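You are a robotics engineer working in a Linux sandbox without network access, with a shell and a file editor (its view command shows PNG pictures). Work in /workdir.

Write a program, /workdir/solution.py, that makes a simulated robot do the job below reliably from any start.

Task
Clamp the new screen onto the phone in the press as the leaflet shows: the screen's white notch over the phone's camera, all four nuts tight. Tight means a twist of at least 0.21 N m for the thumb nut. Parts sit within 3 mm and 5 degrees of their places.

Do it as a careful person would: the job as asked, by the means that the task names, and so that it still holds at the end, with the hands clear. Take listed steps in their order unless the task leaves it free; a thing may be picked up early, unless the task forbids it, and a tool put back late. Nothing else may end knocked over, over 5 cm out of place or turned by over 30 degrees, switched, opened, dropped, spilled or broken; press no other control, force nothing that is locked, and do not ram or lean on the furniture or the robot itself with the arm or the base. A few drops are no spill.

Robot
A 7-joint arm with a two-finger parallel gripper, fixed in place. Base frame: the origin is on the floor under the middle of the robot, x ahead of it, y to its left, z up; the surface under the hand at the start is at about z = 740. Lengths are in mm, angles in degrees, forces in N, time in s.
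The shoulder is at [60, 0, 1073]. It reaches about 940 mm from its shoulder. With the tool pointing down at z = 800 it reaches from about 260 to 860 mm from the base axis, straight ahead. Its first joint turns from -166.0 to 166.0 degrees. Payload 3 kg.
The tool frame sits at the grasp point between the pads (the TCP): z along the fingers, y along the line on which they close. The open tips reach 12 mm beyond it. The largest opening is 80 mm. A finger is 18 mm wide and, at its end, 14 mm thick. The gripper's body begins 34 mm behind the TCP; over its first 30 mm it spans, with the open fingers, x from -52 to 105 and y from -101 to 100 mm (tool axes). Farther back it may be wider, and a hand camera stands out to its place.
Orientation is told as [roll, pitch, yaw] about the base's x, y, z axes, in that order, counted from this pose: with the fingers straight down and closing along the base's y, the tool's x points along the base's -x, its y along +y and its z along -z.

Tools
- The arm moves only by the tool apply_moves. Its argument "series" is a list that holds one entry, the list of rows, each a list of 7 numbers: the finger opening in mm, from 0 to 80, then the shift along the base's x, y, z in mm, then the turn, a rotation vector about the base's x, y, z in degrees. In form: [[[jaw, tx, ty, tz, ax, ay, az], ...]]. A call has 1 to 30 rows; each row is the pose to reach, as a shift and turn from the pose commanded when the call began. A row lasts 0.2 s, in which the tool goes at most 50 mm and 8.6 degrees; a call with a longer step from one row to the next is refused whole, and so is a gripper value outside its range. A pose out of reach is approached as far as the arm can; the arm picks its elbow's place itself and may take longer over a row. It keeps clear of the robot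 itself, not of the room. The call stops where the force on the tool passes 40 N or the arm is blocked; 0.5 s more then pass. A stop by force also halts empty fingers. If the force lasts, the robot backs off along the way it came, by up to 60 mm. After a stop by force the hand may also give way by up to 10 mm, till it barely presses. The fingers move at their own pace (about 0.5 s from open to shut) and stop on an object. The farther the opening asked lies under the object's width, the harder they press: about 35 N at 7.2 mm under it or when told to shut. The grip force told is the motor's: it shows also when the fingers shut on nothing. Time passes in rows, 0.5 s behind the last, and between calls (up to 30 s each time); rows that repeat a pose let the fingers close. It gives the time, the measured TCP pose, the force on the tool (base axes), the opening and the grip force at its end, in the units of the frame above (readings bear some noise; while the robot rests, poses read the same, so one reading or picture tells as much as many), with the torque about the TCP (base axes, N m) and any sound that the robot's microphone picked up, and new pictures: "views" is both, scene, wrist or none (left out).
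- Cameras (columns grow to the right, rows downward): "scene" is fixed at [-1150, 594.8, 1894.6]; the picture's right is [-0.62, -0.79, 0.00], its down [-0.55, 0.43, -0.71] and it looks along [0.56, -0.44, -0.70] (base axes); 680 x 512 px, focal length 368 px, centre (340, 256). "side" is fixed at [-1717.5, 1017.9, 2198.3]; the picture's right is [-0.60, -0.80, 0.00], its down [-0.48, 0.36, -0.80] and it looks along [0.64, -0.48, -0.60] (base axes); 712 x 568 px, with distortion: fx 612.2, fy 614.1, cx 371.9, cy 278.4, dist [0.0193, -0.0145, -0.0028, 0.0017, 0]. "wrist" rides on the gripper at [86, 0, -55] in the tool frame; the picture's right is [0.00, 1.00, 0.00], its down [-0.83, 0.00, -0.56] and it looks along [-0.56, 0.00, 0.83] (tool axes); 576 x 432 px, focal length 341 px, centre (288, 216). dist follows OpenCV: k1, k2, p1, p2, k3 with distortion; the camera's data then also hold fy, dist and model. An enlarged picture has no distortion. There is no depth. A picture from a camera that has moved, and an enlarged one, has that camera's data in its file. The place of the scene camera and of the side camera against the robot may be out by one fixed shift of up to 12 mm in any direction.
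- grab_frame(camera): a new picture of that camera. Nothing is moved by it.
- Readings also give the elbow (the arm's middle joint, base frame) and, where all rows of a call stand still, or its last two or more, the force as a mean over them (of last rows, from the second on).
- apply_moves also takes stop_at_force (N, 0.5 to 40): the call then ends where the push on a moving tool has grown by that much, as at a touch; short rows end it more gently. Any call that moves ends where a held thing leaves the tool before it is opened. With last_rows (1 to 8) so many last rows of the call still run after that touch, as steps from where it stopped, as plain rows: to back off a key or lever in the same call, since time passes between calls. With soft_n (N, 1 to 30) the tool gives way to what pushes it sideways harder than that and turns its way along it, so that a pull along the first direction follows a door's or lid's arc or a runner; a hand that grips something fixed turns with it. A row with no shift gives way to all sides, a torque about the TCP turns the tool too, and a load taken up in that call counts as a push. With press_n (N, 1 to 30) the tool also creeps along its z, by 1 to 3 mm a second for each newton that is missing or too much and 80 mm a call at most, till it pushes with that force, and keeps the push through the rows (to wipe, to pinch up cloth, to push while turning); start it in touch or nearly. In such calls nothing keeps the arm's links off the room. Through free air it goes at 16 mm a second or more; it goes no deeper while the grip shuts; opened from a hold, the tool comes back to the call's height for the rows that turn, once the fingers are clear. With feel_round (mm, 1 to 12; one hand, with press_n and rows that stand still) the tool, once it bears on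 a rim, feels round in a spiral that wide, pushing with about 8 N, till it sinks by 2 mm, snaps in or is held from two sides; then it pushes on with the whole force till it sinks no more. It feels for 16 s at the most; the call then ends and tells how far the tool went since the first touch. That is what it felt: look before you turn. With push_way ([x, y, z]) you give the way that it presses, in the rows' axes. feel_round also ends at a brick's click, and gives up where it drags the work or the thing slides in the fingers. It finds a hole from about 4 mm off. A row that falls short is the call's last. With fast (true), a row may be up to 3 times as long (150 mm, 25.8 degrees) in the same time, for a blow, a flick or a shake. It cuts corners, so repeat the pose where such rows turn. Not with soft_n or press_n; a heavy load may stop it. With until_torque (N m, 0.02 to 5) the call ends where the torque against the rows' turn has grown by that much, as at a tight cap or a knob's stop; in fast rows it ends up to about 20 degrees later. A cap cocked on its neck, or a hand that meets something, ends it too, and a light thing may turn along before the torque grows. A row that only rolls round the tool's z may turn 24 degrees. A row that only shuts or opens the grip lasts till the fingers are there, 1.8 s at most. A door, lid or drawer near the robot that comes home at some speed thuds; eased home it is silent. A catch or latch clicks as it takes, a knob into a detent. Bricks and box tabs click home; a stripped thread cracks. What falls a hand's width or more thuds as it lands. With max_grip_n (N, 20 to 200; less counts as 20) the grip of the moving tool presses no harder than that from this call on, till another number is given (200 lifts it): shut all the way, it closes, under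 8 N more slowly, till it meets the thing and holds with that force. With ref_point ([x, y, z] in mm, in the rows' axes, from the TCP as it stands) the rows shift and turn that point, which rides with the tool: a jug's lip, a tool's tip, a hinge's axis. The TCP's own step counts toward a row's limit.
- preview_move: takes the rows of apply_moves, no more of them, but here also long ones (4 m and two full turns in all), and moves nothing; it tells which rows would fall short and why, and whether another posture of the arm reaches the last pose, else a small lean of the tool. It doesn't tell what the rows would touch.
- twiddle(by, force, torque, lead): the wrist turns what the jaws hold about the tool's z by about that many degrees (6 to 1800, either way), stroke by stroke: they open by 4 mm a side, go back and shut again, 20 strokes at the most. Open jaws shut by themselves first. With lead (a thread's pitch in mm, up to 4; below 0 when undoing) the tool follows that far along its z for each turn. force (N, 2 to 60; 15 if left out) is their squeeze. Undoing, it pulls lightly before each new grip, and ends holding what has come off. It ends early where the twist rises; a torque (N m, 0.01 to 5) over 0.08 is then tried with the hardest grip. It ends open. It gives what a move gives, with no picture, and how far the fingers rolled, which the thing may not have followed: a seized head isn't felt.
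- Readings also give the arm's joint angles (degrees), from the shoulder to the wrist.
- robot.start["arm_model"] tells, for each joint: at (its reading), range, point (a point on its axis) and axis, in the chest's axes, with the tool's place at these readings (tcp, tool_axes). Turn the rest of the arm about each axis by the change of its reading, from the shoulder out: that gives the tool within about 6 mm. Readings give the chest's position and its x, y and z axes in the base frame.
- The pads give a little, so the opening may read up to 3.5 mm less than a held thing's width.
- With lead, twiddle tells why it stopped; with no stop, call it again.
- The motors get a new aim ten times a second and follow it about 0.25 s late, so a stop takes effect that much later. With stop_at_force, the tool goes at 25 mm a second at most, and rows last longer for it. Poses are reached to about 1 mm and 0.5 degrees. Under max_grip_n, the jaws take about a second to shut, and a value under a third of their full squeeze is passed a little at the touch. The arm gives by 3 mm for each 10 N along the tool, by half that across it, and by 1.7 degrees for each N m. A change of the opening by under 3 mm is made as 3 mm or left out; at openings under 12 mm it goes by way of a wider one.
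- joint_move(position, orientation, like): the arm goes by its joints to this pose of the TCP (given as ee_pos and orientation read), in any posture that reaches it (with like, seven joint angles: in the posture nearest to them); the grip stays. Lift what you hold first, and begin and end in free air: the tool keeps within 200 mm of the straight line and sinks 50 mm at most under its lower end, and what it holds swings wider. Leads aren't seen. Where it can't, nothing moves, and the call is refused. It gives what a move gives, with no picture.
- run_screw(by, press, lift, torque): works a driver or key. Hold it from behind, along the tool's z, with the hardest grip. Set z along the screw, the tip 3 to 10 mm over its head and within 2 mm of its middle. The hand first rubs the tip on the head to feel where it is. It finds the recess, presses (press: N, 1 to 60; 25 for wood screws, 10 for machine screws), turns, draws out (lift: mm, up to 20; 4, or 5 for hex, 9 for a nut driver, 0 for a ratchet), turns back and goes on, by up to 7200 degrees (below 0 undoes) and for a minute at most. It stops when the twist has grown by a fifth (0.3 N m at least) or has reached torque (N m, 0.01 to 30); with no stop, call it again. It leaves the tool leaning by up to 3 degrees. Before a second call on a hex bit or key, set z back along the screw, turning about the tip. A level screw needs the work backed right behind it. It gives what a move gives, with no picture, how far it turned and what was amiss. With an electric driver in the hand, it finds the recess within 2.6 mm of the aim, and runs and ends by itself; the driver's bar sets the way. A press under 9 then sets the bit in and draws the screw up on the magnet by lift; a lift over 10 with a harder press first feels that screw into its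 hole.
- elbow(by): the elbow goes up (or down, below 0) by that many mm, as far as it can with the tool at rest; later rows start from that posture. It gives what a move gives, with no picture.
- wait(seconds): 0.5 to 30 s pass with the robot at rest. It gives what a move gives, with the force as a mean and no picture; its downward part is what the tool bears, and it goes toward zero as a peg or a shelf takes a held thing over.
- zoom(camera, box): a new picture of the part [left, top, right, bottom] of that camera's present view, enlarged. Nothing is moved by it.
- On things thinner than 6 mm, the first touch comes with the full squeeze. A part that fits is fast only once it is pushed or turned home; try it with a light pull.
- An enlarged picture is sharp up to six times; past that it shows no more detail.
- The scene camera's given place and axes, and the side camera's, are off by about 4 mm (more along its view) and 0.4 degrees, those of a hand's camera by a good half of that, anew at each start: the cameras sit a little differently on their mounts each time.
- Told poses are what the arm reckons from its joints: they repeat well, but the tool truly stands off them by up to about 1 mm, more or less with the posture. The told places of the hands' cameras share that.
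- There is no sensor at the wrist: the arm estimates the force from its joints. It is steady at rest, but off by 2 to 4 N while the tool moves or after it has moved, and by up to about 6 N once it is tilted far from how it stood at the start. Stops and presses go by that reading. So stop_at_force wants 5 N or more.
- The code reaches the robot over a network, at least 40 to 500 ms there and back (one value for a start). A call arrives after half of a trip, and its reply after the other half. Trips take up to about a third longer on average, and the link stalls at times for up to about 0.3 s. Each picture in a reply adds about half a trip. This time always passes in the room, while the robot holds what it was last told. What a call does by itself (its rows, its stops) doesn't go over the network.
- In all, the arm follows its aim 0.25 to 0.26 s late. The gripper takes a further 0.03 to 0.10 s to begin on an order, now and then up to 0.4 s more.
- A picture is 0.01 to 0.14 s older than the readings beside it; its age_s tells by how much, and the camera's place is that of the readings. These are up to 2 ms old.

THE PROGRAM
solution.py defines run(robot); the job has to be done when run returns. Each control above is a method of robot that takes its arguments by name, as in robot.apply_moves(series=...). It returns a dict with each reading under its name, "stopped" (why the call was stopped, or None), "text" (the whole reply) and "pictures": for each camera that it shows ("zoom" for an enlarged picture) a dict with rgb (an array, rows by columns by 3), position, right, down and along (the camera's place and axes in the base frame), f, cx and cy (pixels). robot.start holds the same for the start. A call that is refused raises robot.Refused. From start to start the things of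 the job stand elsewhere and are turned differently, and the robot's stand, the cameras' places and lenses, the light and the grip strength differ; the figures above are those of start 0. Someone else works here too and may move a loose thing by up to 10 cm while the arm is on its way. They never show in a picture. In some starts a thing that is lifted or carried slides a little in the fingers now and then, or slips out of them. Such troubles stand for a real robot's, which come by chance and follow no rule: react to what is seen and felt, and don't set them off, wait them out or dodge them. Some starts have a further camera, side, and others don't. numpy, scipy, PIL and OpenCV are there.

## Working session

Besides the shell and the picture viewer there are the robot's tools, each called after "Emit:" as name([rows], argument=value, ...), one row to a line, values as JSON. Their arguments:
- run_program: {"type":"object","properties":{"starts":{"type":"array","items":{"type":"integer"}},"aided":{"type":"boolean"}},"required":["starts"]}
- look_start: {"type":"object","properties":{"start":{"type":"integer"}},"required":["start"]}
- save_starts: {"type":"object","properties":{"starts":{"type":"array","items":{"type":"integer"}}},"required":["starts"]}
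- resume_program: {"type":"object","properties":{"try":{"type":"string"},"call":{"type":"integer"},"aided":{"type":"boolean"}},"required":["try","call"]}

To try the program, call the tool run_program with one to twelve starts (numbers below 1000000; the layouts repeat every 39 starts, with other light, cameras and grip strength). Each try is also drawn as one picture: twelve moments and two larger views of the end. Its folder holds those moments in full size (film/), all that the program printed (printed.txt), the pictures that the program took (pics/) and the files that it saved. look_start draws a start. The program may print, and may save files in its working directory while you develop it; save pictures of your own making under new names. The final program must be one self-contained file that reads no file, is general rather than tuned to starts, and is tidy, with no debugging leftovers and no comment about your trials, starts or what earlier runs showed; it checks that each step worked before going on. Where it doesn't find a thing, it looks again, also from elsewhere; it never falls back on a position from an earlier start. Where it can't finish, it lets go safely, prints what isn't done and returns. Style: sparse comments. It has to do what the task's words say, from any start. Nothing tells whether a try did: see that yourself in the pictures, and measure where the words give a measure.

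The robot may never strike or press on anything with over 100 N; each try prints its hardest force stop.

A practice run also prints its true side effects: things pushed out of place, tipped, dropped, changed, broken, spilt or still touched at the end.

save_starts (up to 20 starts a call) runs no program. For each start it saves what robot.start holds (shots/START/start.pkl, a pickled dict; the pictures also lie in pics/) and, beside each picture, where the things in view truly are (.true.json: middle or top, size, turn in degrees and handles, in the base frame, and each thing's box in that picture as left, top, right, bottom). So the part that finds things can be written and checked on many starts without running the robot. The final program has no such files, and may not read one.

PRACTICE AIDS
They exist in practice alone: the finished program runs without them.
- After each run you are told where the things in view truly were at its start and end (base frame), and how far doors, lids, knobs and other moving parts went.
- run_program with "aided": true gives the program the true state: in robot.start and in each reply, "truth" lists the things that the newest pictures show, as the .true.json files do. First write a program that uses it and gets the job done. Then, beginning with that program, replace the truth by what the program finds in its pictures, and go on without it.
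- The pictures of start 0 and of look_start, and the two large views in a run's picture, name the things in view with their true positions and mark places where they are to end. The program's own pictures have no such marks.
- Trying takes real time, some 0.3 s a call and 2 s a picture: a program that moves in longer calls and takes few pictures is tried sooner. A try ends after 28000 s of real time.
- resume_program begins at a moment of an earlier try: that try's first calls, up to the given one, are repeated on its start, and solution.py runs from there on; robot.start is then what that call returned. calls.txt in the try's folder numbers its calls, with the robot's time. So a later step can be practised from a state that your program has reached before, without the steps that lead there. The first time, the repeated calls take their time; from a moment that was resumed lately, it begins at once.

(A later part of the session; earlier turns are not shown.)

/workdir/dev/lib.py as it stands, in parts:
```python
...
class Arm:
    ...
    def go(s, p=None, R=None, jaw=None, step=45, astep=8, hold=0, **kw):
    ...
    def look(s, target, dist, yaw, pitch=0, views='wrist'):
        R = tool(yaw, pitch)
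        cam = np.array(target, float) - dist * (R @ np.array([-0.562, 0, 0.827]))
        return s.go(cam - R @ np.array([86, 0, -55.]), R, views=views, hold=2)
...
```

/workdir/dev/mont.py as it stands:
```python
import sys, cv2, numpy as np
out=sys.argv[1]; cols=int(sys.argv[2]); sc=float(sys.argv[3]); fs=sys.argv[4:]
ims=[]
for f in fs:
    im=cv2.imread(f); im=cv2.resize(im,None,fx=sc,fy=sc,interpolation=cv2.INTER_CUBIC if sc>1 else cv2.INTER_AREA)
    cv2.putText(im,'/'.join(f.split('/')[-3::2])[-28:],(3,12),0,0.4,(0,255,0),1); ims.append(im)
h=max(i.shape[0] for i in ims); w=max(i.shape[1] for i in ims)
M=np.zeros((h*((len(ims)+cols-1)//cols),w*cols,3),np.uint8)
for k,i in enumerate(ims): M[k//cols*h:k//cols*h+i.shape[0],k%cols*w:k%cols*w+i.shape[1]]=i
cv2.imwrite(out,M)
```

View /workdir/tmp/m.png

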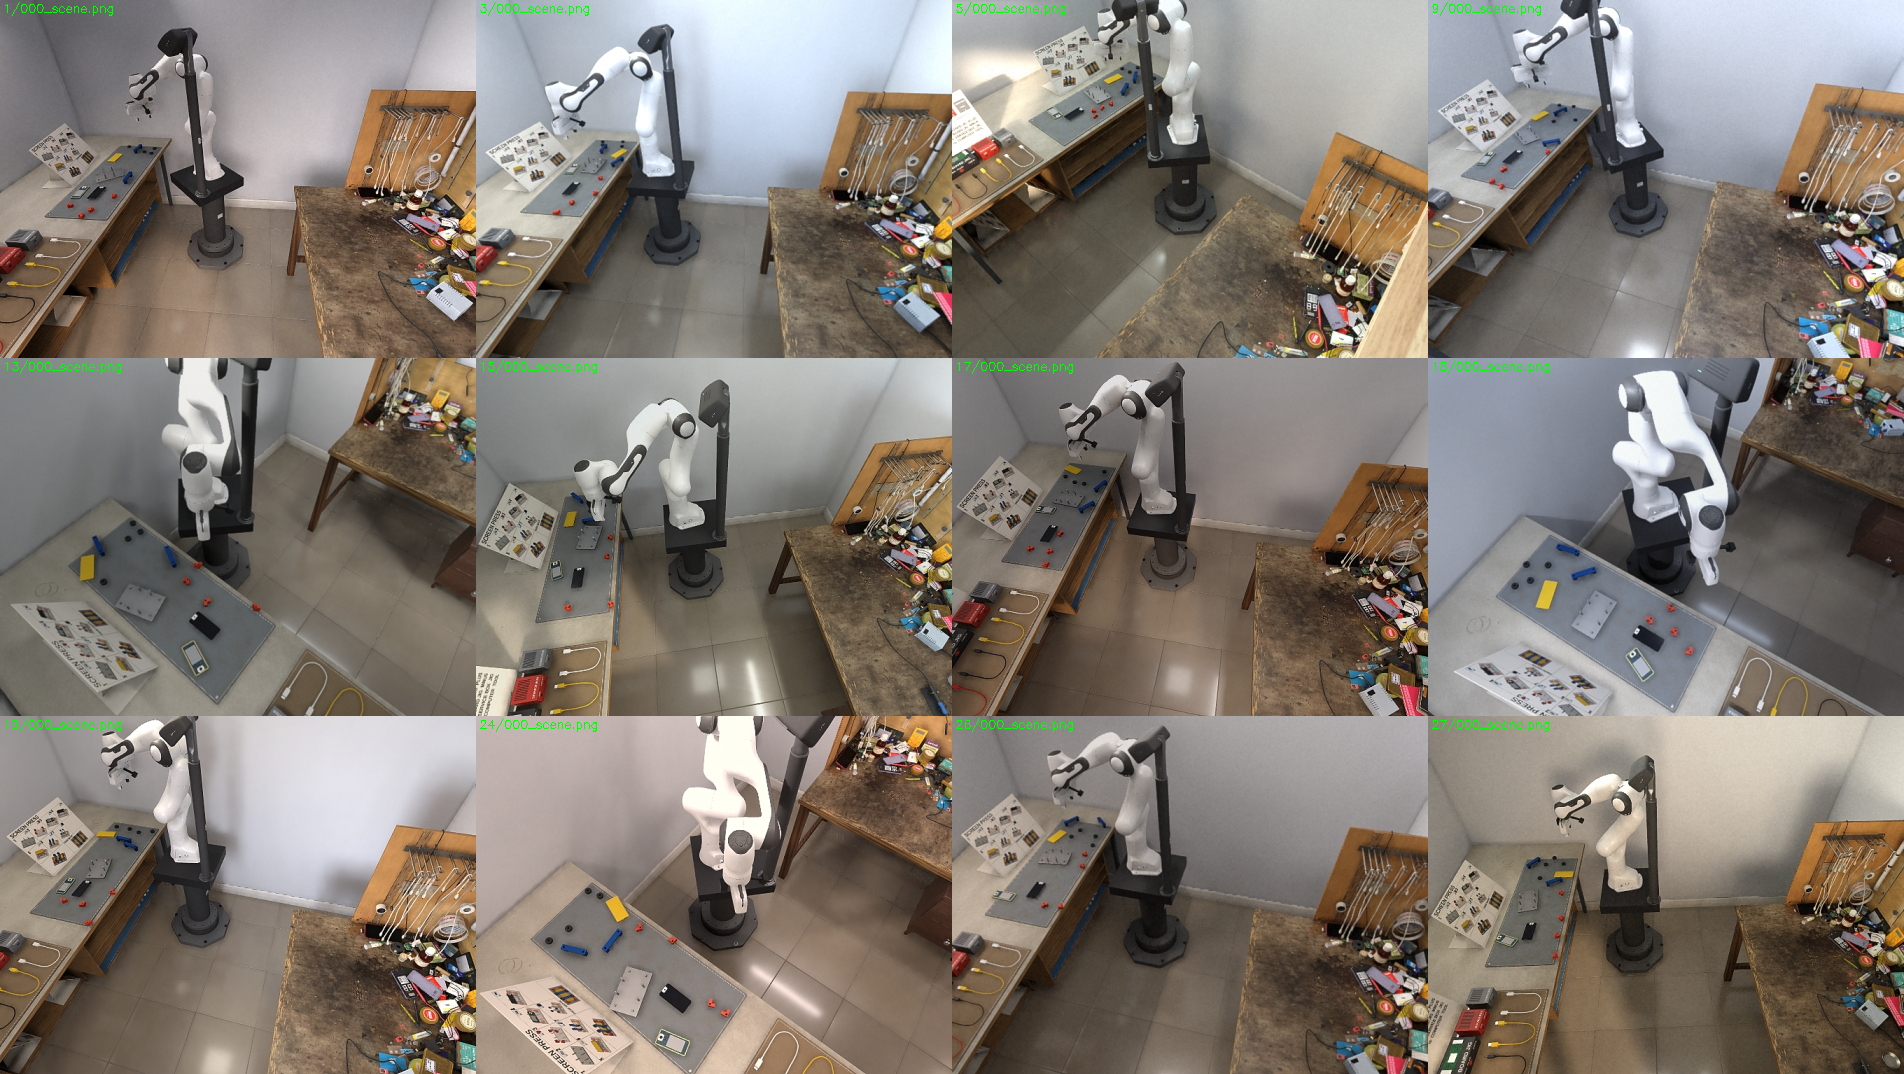

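```bash
cd /workdir; cat > dev/e2.py <<'E'
def proj(pic, P):
    d = np.atleast_2d(P) - pic['position']
    z = d @ pic['along']
    return np.c_[pic['cx'] + pic['f'] * (d @ pic['right']) / z, pic['cy'] + pic['f'] * (d @ pic['down']) / z]
def run(robot):
    a = Arm(robot)
    log = []
    def shot(name, zoom, c=(288,216)):
        w, h = 288/zoom, 216/zoom
        o = robot.zoom(camera='wrist', box=[c[0]-w, c[1]-h, c[0]+w, c[1]+h])
        log.append(dict(name=name, pic=o['pictures']['zoom'], p=a.p, R=a.R, jaw=a.o['gripper_width'], q=a.o['joint angles']))
    a.look([469,23,760], 260, 0, 0, views='none')
    for jaw in (80, 50, 26, 0):
        a.go(jaw=jaw, hold=3)
        shot('fing', 3, (288 - (jaw/2+7)*3.5, 355))
        shot('fing', 3, (288 + (jaw/2+7)*3.5, 355))
    a.go(jaw=80, hold=3)
    for yaw, pitch in ((0,0),(0,30),(60,10),(120,0),(-60,10),(-120,0),(-120,30)):
        a.look([469,23,765], 260, yaw, pitch, views='none'); shot('base', 2)
    for nm, P, d, z in (('guide',[405,404,756],200,6),('screen',[480,278,755],220,2.4),('phone',[597,74,752],220,2.4),('pad',[367,-161,752],220,2.4),('bridge',[503,-196,762],220,2.6),('nut',[389,-261,753],200,6)):
        for yaw, pitch in ((0,-10),(80,25),(-70,0)):
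            a.look(P, d, yaw, pitch, views='none'); shot(nm, z)
    pickle.dump(log, open('geo3.pkl','wb'))
E
cat dev/lib.py dev/e2.py > solution.py
```

```text
(no output)
```

Emit:
run_program(starts=[3])

```text
start 3: the program ran to its end; ended at 106 s after 64 calls; force stops 0; side effects: none; picture: runs/005_start3/film.png
truly, at the start (base frame, mm): press base middle [469.0, 23.0, 773.0], turned -89.0 degrees; corner guide middle [310.0, 310.0, 756.0], turned -65.0 degrees; corner guide middle [405.0, 404.0, 756.0], turned -175.0 degrees; corner guide middle [441.0, 484.0, 756.0], turned 85.0 degrees; corner guide middle [350.0, 159.0, 756.0], turned -16.0 degrees; screenless phone middle [597.0, 74.0, 750.0], turned -84.0 degrees; new screen middle [480.0, 278.0, 755.0], turned -90.0 degrees; rubber press pad middle [367.0, -161.0, 751.0], turned -110.0 degrees; clamp bridge middle [322.0, -30.0, 762.0], turned -23.0 degrees; clamp bridge middle [503.0, -196.0, 762.0], turned 4.0 degrees; thumb nut middle [414.0, -337.0, 753.0], turned -90.0 degrees; thumb nut middle [550.0, -271.0, 753.0], turned 36.0 degrees; thumb nut middle [575.0, -323.0, 753.0], turned -10.0 degrees; thumb nut middle [389.0, -261.0, 753.0], turned -68.0 degrees; grey work mat middle [481.0, 63.0, 747.0], turned -90.0 degrees; screen press leaflet middle [803.0, 110.0, 873.0], turned -93.0 degrees
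truly, at the end (base frame, mm): press base middle [469.0, 23.0, 773.0], turned -89.0 degrees; corner guide middle [310.0, 310.0, 756.0], turned -65.0 degrees; corner guide middle [405.0, 404.0, 756.0], turned -175.0 degrees; corner guide middle [441.0, 484.0, 756.0], turned 85.0 degrees; corner guide middle [350.0, 159.0, 756.0], turned -16.0 degrees; screenless phone middle [597.0, 74.0, 750.0], turned -84.0 degrees; new screen middle [480.0, 278.0, 755.0], turned -90.0 degrees; rubber press pad middle [367.0, -161.0, 751.0], turned -110.0 degrees; clamp bridge middle [322.0, -30.0, 762.0], turned -23.0 degrees; clamp bridge middle [503.0, -196.0, 762.0], turned 4.0 degrees; thumb nut middle [414.0, -337.0, 753.0], turned -90.0 degrees; thumb nut middle [550.0, -271.0, 753.0], turned 36.0 degrees; thumb nut middle [575.0, -323.0, 753.0], turned -10.0 degrees; thumb nut middle [389.0, -261.0, 753.0], turned -68.0 degrees; grey work mat middle [481.0, 63.0, 747.0], turned -90.0 degrees
```

```bash
cd /workdir; ls runs; ls runs/*/ | head -30
```

```text
004_start3
005_start3
runs/004_start3/:
calls.txt
film
film.png
pics
printed.txt
solution.py

runs/005_start3/:
calls.txt
film
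film.png
geo3.pkl
pics
printed.txt
solution.py
```

```bash
cd /workdir; P=runs/005_start3/pics; F=($(ls $P/*zoom.png)); echo ${#F[@]}; python3 dev/mont.py tmp/m.png 4 0.8 ${F[@]:0:8}; python3 dev/mont.py tmp/m2.png 5 0.66 ${F[@]:8}
```

```text
33
```

View /workdir/tmp/m.png

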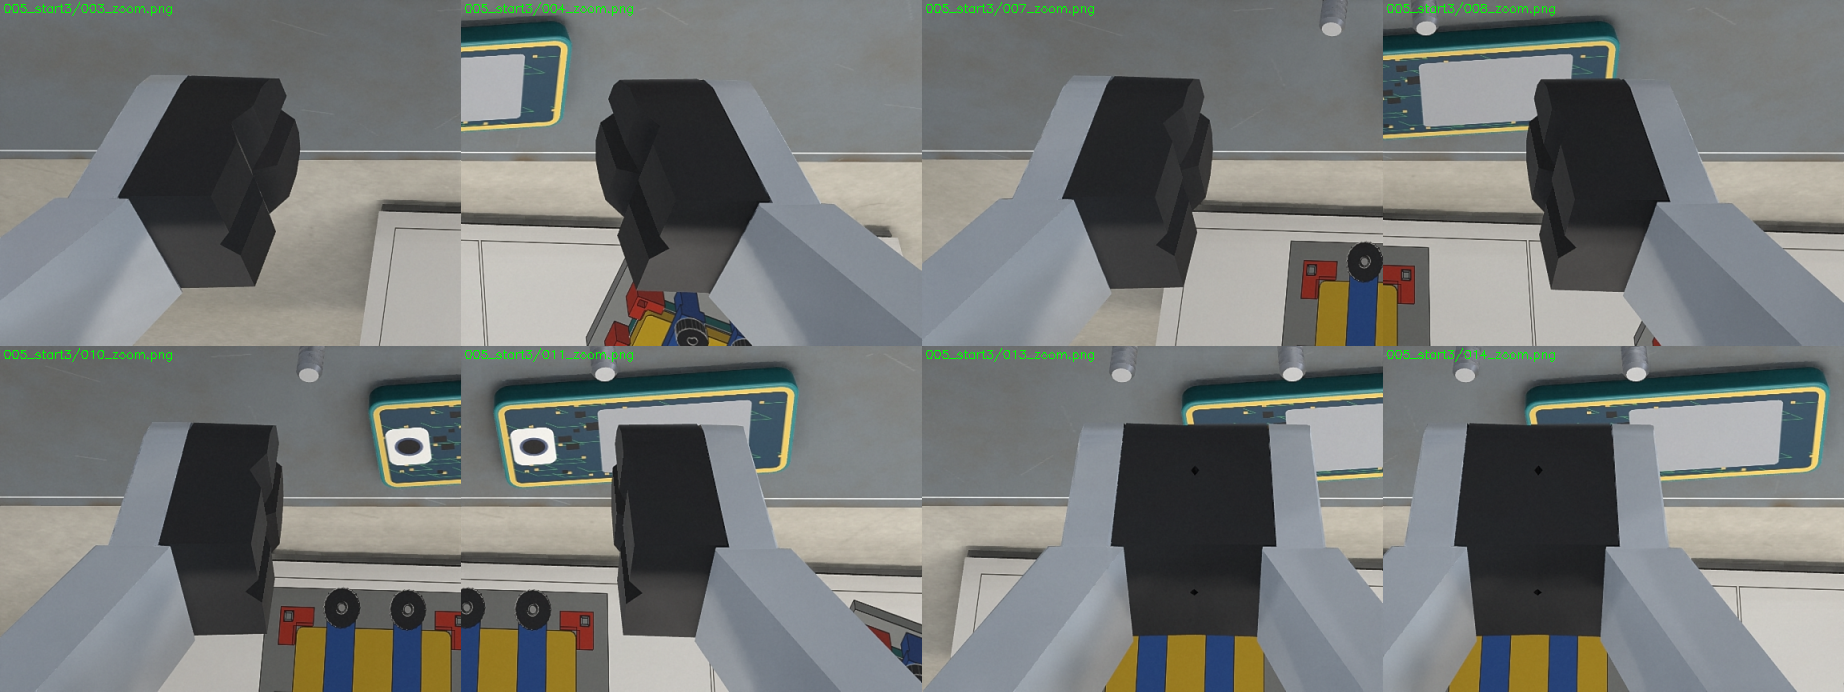

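View /workdir/tmp/m2.png

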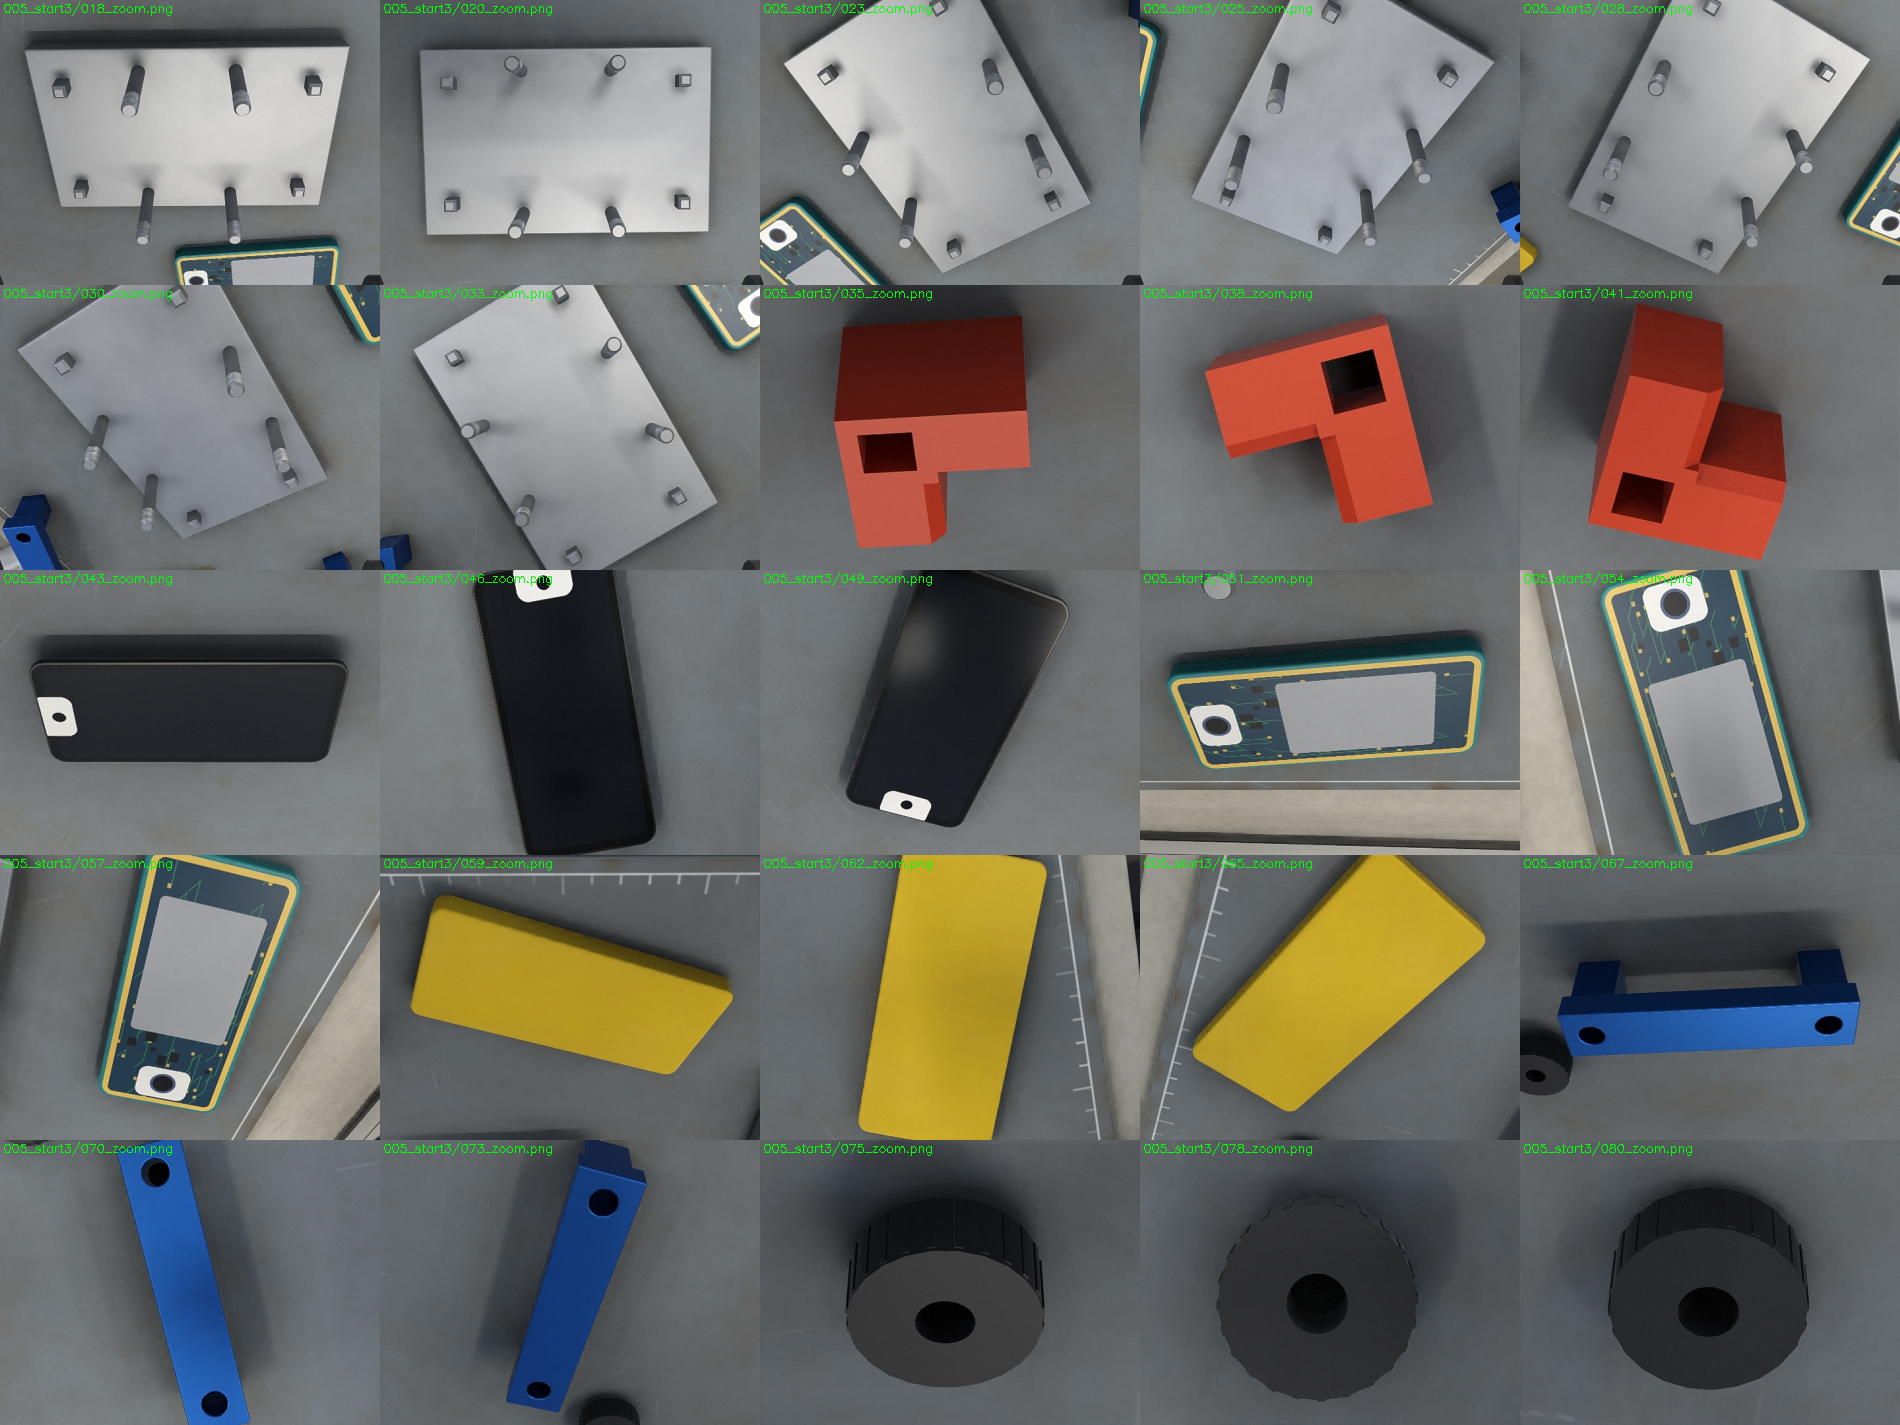

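```bash
cd /workdir; cat > dev/geo.py <<'E'
import numpy as np, cv2, pickle
from scipy.spatial.transform import Rotation as Rot
from scipy.optimize import least_squares
from scipy.ndimage import map_coordinates
def cam(pic, c):
    A = np.array([pic['right'], pic['down'], pic['along']]).T
    U,_,V=np.linalg.svd(A); A=U@V
    return pic['position'] + A @ c[:3], A @ Rot.from_rotvec(c[3:6], degrees=True).as_matrix(), pic['f']*(1+(c[6] if len(c)>6 else 0))
def proj(pic, c, P):
    p, A, f = cam(pic, c); d = (P - p) @ A
    return d[:, :2] / d[:, 2:] * f + [pic['cx'], pic['cy']]
def ortho(pic, c, pose, z, half, s):
    xs = np.arange(-half[0]*s, half[0]*s)/s; ys = -np.arange(-half[1]*s, half[1]*s)/s
    X, Y = np.meshgrid(xs, ys)
    P = place(pose, np.c_[X.ravel(), Y.ravel(), np.full(X.size, z)])
    uv = (proj(pic, c, P)-0.5).astype(np.float32).reshape(*X.shape, 2)
    return cv2.remap(pic['rgb'], uv[..., 0], uv[..., 1], cv2.INTER_CUBIC)
def place(pose, P): return P @ Rot.from_euler('z', pose[3], degrees=True).as_matrix().T + pose[:3]
def seg(a, b, n):
    a, b = np.array(a, float), np.array(b, float); t = (np.arange(n) + 1.5)[:, None] / (n+2)
    return np.c_[a + t * (b - a), np.tile((b - a) / np.linalg.norm(b - a), (n, 1))]
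def poly(pts, z, n): return np.vstack([seg([*pts[i], z], [*pts[(i+1) % len(pts)], z], n) for i in range(len(pts))])
def rect(x, y, a, b, z, n): return poly([(x-a,y-b),(x+a,y-b),(x+a,y+b),(x-a,y+b)], z, n)
def circ(x, y, r, z, n):
    t = np.arange(n) * 2 * np.pi / n
    return np.c_[x + r*np.cos(t), y + r*np.sin(t), np.full(n, z), -np.sin(t), np.cos(t), 0*t]
def search(pic, c, pose, E, reach):
    P = place(pose, E[:, :3]); Q = place(pose, E[:, :3] + .1*E[:, 3:])
    u = proj(pic, c, P); t = proj(pic, c, Q) - u; t /= np.linalg.norm(t, axis=1)[:, None]
    n = t[:, ::-1] * [1, -1]
    im = pic.setdefault('g', cv2.GaussianBlur(pic['rgb'].astype(np.float32), (0, 0), .8))
    s = np.arange(-reach-1, reach+1.01, .5)
    prof = 0
    for k in (-1.5, 0, 1.5):
        xy = (u[:, None] + s[None, :, None] * n[:, None] + k*t[:, None] - 0.5).astype(np.float32)
        prof = prof + cv2.remap(im, xy[..., 0], xy[..., 1], cv2.INTER_LINEAR)/3
    g = np.linalg.norm(prof[:, 2:] - prof[:, :-2], axis=2); s = s[1:-1]
    k = np.argmax(g[:, 1:-1]*np.exp(-.5*(s[1:-1]/reach)**2), 1) + 1; i = np.arange(len(k))
    a, b, d = g[i, k-1], g[i, k], g[i, k+1]
    off = s[k] + .5 * np.clip((a - d) / (2*(a - 2*b + d) - 1e-6), -.5, .5)
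    ok = (b > 4) & (b >= a) & (b >= d) & (u > reach+3).all(1) & (u < np.array([576, 432]) - reach-3).all(1)
    return u + off[:, None] * n, n, ok
def fit(pics, model, x0, free, reaches, prior=None):
    x = dict(x0)
    def unpack(v):
        y = dict(x); y.update(zip(free, v)); return y
    C = lambda y: np.array([y[k] for k in ('tx','ty','tz','rx','ry','rz','fs')])
    PO = lambda y: np.array([y[k] for k in ('x','y','z','yaw')])
    for r in reaches:
        M = [search(p, C(x), PO(x), model(x), r) for p in pics]
        def res(v):
            y = unpack(v); P = place(PO(y), model(y)[:, :3])
            return np.concatenate([(((proj(p, C(y), P) - m[0]) * m[1]).sum(1))[m[2]] for p, m in zip(pics, M)])
        s = least_squares(res, [x[k] for k in free], loss='cauchy', f_scale=max(r/5,.4), x_scale='jac'); x = unpack(s.x)
    print('median res px', np.median(np.abs(s.fun)).round(3), 'n', len(s.fun), {k: round(float(x[k]), 3) for k in free})
    return x, C(x), PO(x)
def draw(pic, c, pose, E):
    im = cv2.resize(pic['rgb'][..., ::-1], None, fx=2, fy=2, interpolation=cv2.INTER_CUBIC)
    for u in proj(pic, c, place(pose, E[:, :3])): cv2.circle(im, tuple(np.round((u*2-.5)*8).astype(int).tolist()), 8, (0, 255, 0), -1, 16, 3)
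    return im
def grid(im, half, s, step):
    im = im[..., ::-1].copy()
    for x in range(-half[0]//step*step, half[0], step):
        u=int((x+half[0])*s); im[:, u] = im[:, u]*.7+np.array([0,255,0])*.3; cv2.putText(im,str(x),(u+1,10),0,.35,(255,255,0),1)
    for y in range(-half[1]//step*step, half[1], step):
        v=int((half[1]-y)*s)
        if 0<=v<len(im): im[v] = im[v]*.7+np.array([0,255,0])*.3; cv2.putText(im,str(y),(0,v-1),0,.35,(255,255,0),1)
    return im
E
cat > dev/g1.py <<'E'
from geo import *
L = pickle.load(open('runs/005_start3/geo3.pkl','rb'))
pics = [l['pic'] for l in L if l['name']=='base']
x0 = dict(tx=0,ty=0,tz=0,rx=0,ry=0,rz=0,fs=0,x=469,y=23,z=746,yaw=-89,a=85,b=55,h=10)
m = lambda y: rect(0,0,y['a'],y['b'],y['h'],30)
x,c,po = fit(pics, m, x0, 'tx ty tz rx ry rz x y yaw'.split(), [12,8,4,2])
x,c,po = fit(pics, m, x, 'tx ty tz rx ry rz x y yaw a b h'.split(), [4,2,2])
x,c,po = fit(pics, m, x, 'tx ty tz rx ry rz x y yaw a b h fs'.split(), [2,2])
cv2.imwrite('tmp/m.png', np.vstack([grid(ortho(pics[1],c,po,z,(90,60),6),(90,60),6,10) for z in (x['h'],54)]))
E
PYTHONPATH=dev python3 dev/g1.py
```

```text
Traceback (most recent call last):
  File "/workdir/dev/g1.py", line 1, in <module>
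    from geo import *
  File "/workdir/dev/geo.py", line 1, in <module>
    import numpy as np, cv2, pickle
ModuleNotFoundError: No module named 'cv2'
```

View /workdir/tmp/m.png

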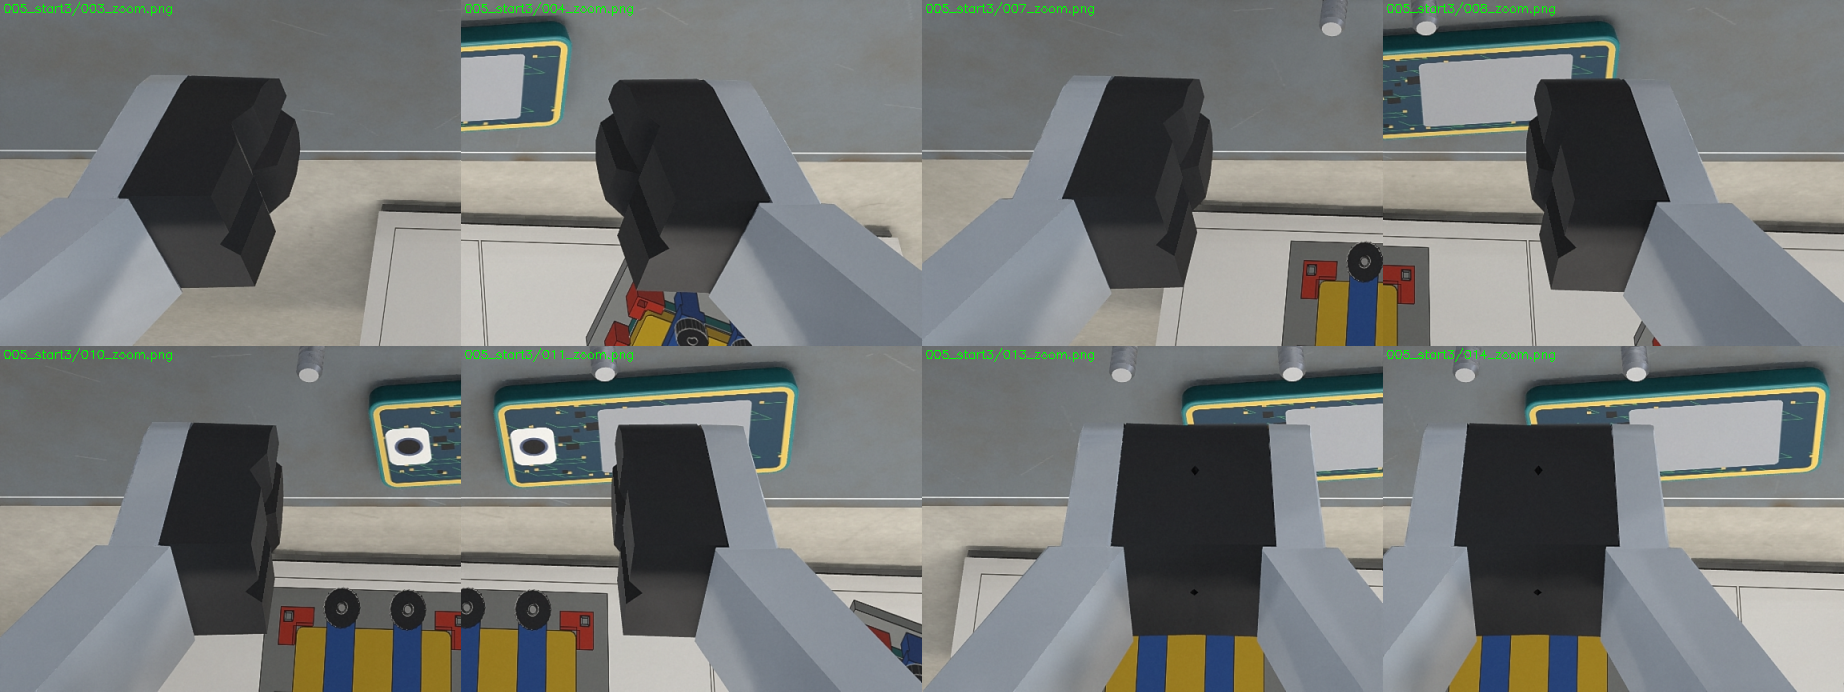

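```bash
cd /workdir; echo $PYTHONPATH; python3 dev/g1.py
```

```text
median res px 0.208 n 450 {'tx': -0.853, 'ty': -0.813, 'tz': 1.768, 'rx': 0.255, 'ry': 0.44, 'rz': -1.193, 'x': 469.01, 'y': 22.308, 'yaw': -88.021}
median res px 0.175 n 604 {'tx': 2.409, 'ty': 1.35, 'tz': -121.421, 'rx': 0.308, 'ry': -0.116, 'rz': -0.237, 'x': 469.097, 'y': 22.224, 'yaw': -89.133, 'a': 124.389, 'b': 80.389, 'h': 9.503}
median res px 0.147 n 598 {'tx': 1.755, 'ty': -0.016, 'tz': -145.79, 'rx': 0.108, 'ry': -0.004, 'rz': -0.358, 'x': 469.116, 'y': 22.266, 'yaw': -89.017, 'a': 129.739, 'b': 83.885, 'h': 8.949, 'fs': 0.02}
```

View /workdir/tmp/m.png

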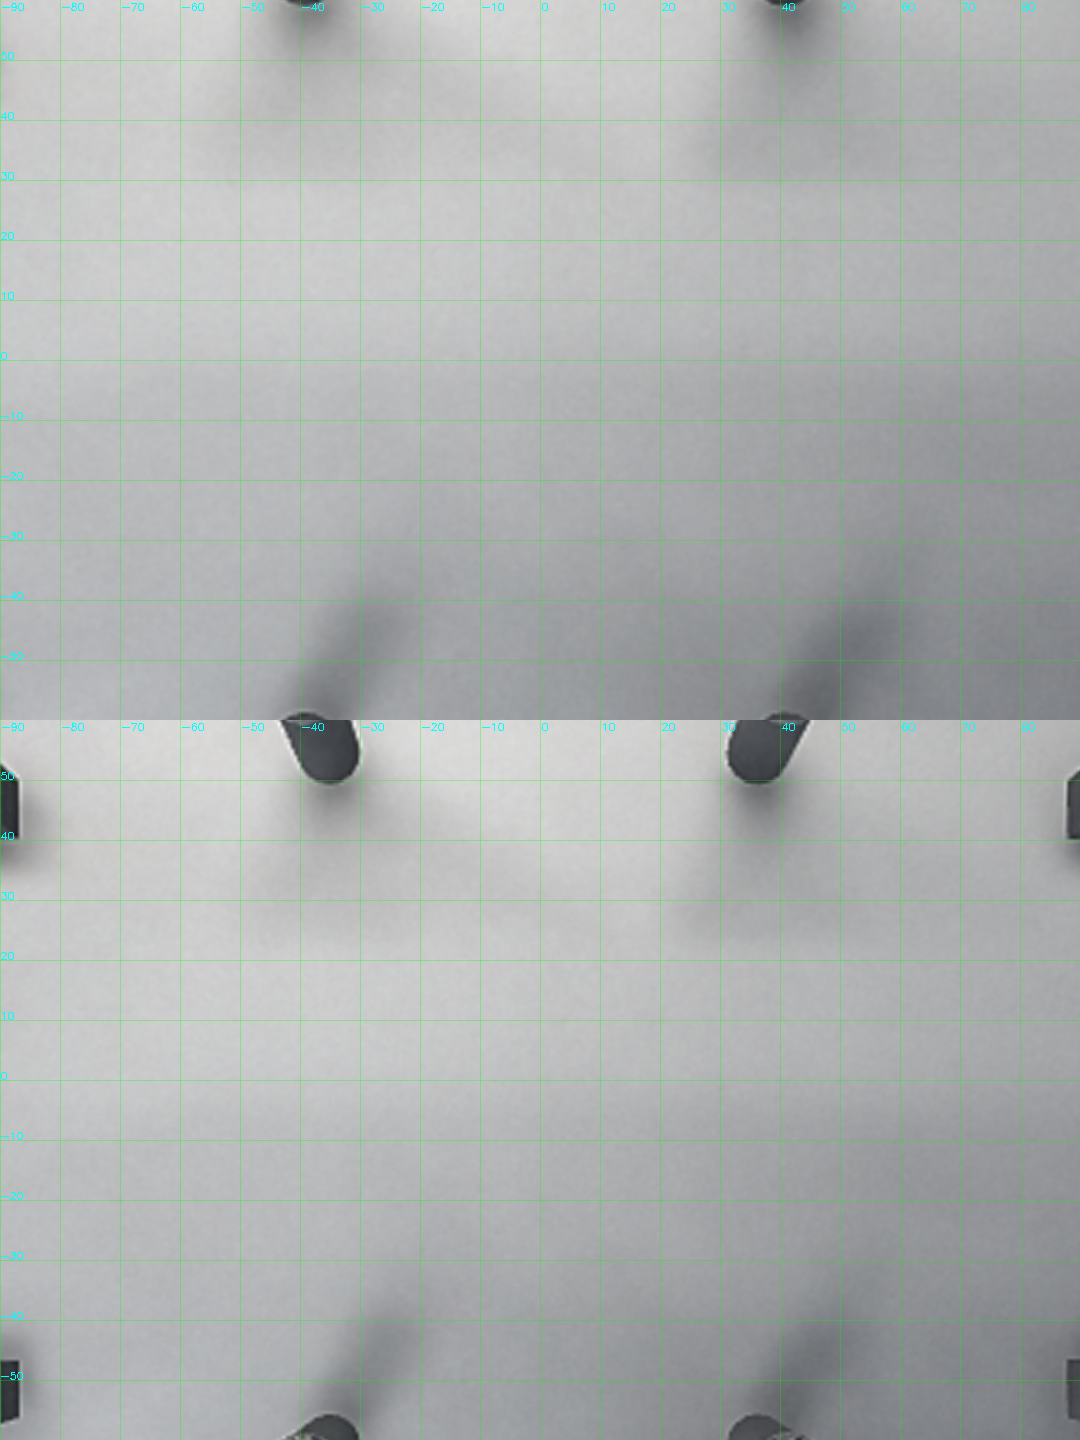

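```bash
cd /workdir; cat > dev/g1.py <<'E'
from geo import *
L = pickle.load(open('runs/005_start3/geo3.pkl','rb'))
pics = [l['pic'] for l in L if l['name']=='base']
x0 = dict(tx=0,ty=0,tz=0,rx=0,ry=0,rz=0,fs=0,x=469,y=23,z=746,yaw=-89,a=85,b=55,h=9.5,sx=27,sy=44,sr=3.3,sh=54,px=67,py=35,pa=2.3,ph=20)
m = lambda y: rect(0,0,y['a'],y['b'],y['h'],30)
x,c,po = fit(pics, m, x0, 'tx ty tz rx ry rz x y yaw h'.split(), [12,12,8,8,4,2])
cv2.imwrite('tmp/m.png', np.vstack([grid(ortho(pics[1],c,po,z,(90,60),5),(90,60),5,10) for z in (x['h'],54)]))
S=[(1,1),(1,-1),(-1,1),(-1,-1)]
m2 = lambda y: np.vstack([m(y)]+[circ(i*y['sx'],j*y['sy'],y['sr'],y['sh'],16) for i,j in S])
x,c,po = fit(pics, m2, x, 'tx ty tz rx ry rz x y yaw h sx sy sr sh'.split(), [5,4,3,2,2])
m3 = lambda y: np.vstack([m2(y)]+[rect(i*y['px'],j*y['py'],y['pa'],y['pa'],y['ph'],4) for i,j in S])
x,c,po = fit(pics, m3, x, 'tx ty tz rx ry rz x y yaw h sx sy sr sh px py pa ph'.split(), [4,3,2,2])
cv2.imwrite('tmp/m2.png', np.vstack([draw(pics[k],c,po,m3(x)) for k in (0,4)]))
E
python3 dev/g1.py
```

```text
median res px 0.201 n 596 {'tx': 1.742, 'ty': 0.947, 'tz': -0.868, 'rx': 0.316, 'ry': -0.146, 'rz': -0.343, 'x': 469.101, 'y': 22.172, 'yaw': -89.028, 'h': 12.986}
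median res px 0.215 n 976 {'tx': 1.942, 'ty': 0.535, 'tz': -0.818, 'rx': 0.257, 'ry': -0.208, 'rz': -0.199, 'x': 469.058, 'y': 22.09, 'yaw': -89.175, 'h': 12.824, 'sx': 26.17, 'sy': 42.326, 'sr': 2.968, 'sh': 55.707}
median res px 0.264 n 1301 {'tx': 1.852, 'ty': 0.686, 'tz': -0.816, 'rx': 0.29, 'ry': -0.188, 'rz': -0.227, 'x': 469.06, 'y': 22.091, 'yaw': -89.137, 'h': 12.791, 'sx': 26.16, 'sy': 42.307, 'sr': 2.975, 'sh': 55.744, 'px': 67.649, 'py': 35.342, 'pa': 3.273, 'ph': 22.346}
```

View /workdir/tmp/m2.png

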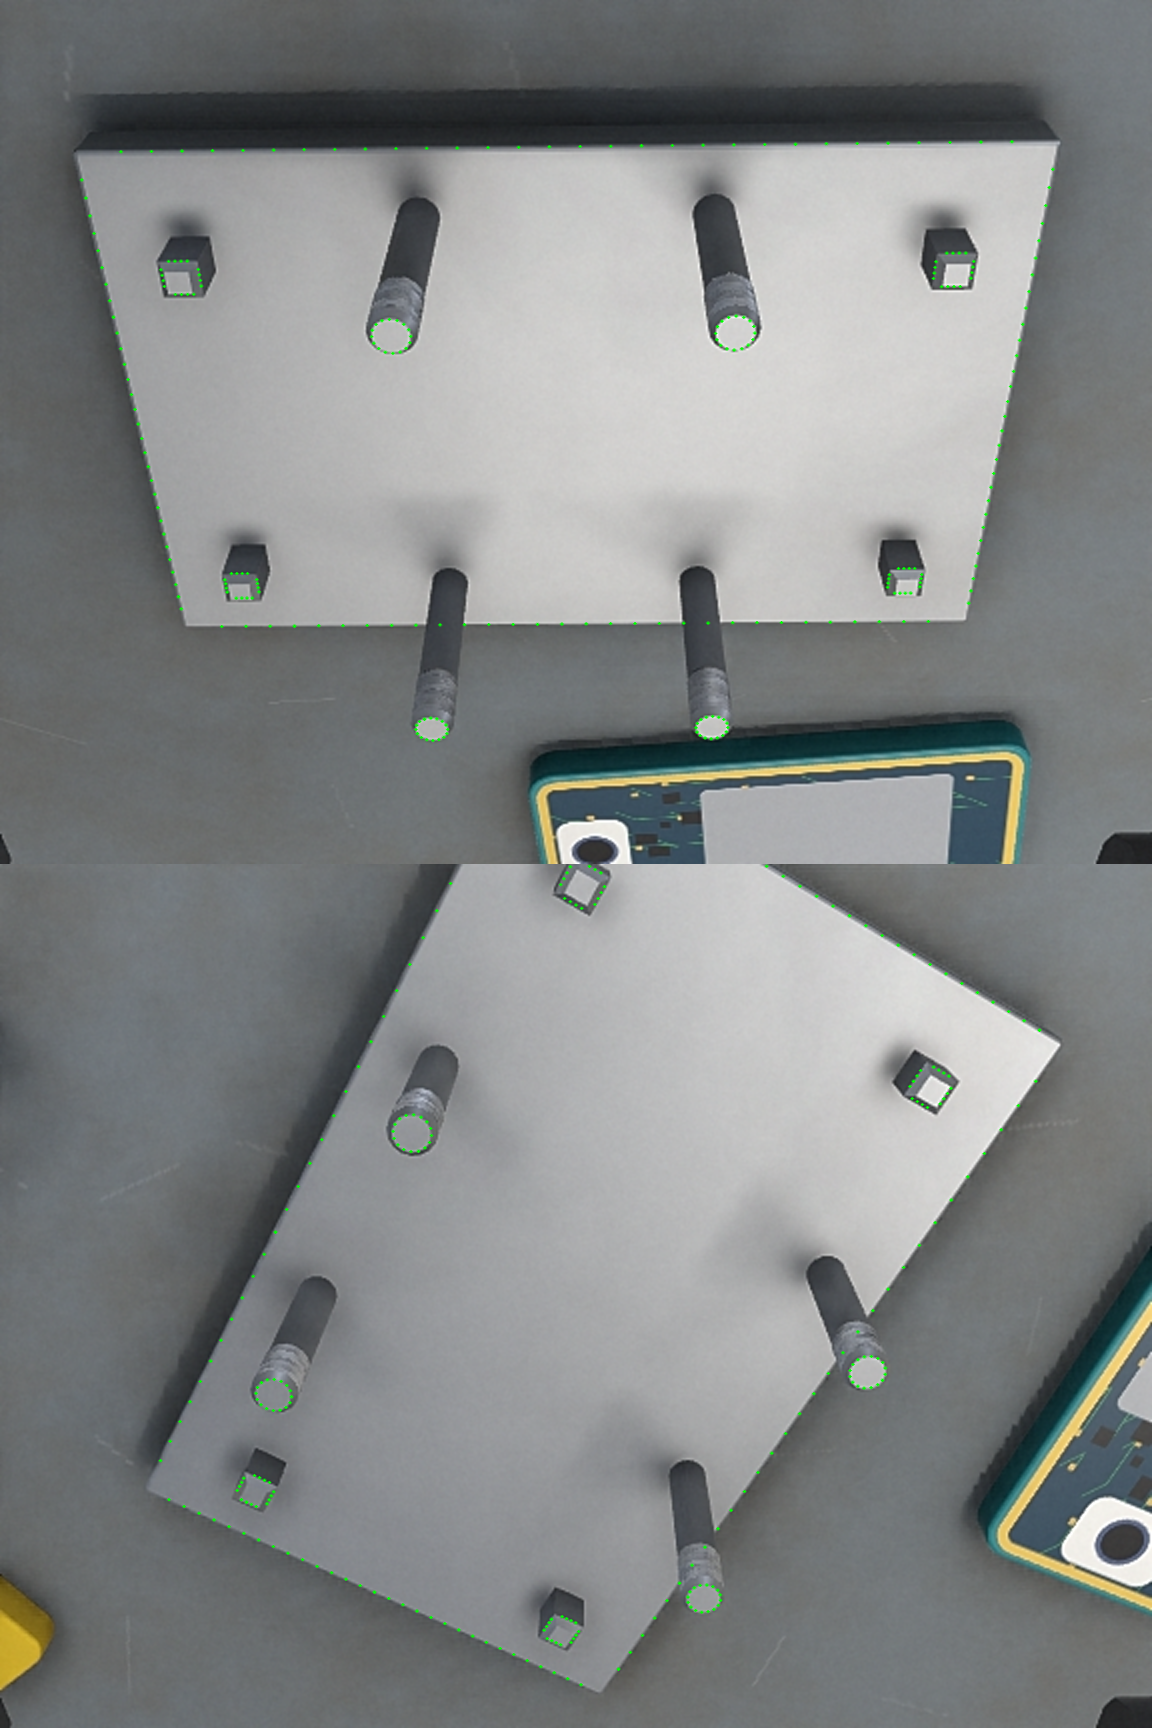

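```bash
cd /workdir; cat > dev/g1.py <<'E'
from geo import *
L = pickle.load(open('runs/005_start3/geo3.pkl','rb'))
G = lambda n: [l['pic'] for l in L if l['name']==n]
pics = G('base')
x = dict(tx=1.85,ty=0.7,tz=-.8,rx=0.29,ry=-.19,rz=-.22,fs=0,x=469.06,y=22.1,z=746,yaw=-89.14,a=84.5,b=54.6,h=12.8,sx=26,sy=42,sr=3,sh=55.5,px=67.2,py=35.1,pa=2.2,ph=24.6)
m = lambda y: rect(0,0,y['a'],y['b'],y['h'],30)
S=[(1,1),(1,-1),(-1,1),(-1,-1)]
m2 = lambda y: np.vstack([m(y)]+[circ(i*y['sx'],j*y['sy'],y['sr'],y['sh'],16) for i,j in S])
x,c,po = fit(pics, m2, x, 'tx ty tz rx ry rz x y yaw h a b sr sh'.split(), [5,4,3,2,2])
m3 = lambda y: np.vstack([m2(y)]+[rect(i*y['px'],j*y['py'],y['pa'],y['pa'],y['ph'],4) for i,j in S])
x,c,po = fit(pics, m3, x, 'tx ty tz rx ry rz x y yaw h a b sr sh px py pa ph'.split(), [2,2,1.5,1.5])
pickle.dump((x,c),open('tmp/cal3.pkl','wb'))
out=[]
out.append(grid(ortho(G('guide')[1],c,np.array([405,403.5,746,-175]),20.7,(20,20),20),(20,20),20,2))
out.append(grid(ortho(G('nut')[1],c,np.array([389,-261.5,746,0]),15.7,(20,20),20),(20,20),20,2))
r1=np.hstack(out)
o=[grid(ortho(G(n)[k],c,np.array(p),z,(66,33),6),(66,33),6,5) for n,k,p,z in (('phone',0,[597,73.5,746,-84],9.7),('screen',0,[480,277.5,746,-90],10.7),('pad',0,[367,-161.5,746,-110],10.7),('bridge',0,[503,-196.5,746,94],32.7))]
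r2=np.vstack([np.hstack(o[:2]),np.hstack(o[2:])])
cv2.imwrite('tmp/m.png',np.vstack([r1[:,:r2.shape[1]],r2]))
E
python3 dev/g1.py
```

```text
median res px 0.188 n 972 {'tx': 1.859, 'ty': 0.496, 'tz': 1.101, 'rx': 0.245, 'ry': -0.192, 'rz': -0.191, 'x': 469.064, 'y': 22.09, 'yaw': -89.175, 'h': 12.904, 'a': 84.423, 'b': 54.544, 'sr': 2.953, 'sh': 55.474}
median res px 0.172 n 1250 {'tx': 1.811, 'ty': 0.246, 'tz': 1.193, 'rx': 0.19, 'ry': -0.181, 'rz': -0.236, 'x': 469.082, 'y': 22.089, 'yaw': -89.124, 'h': 12.929, 'a': 84.418, 'b': 54.518, 'sr': 2.954, 'sh': 55.422, 'px': 67.107, 'py': 35.112, 'pa': 2.127, 'ph': 24.396}
```

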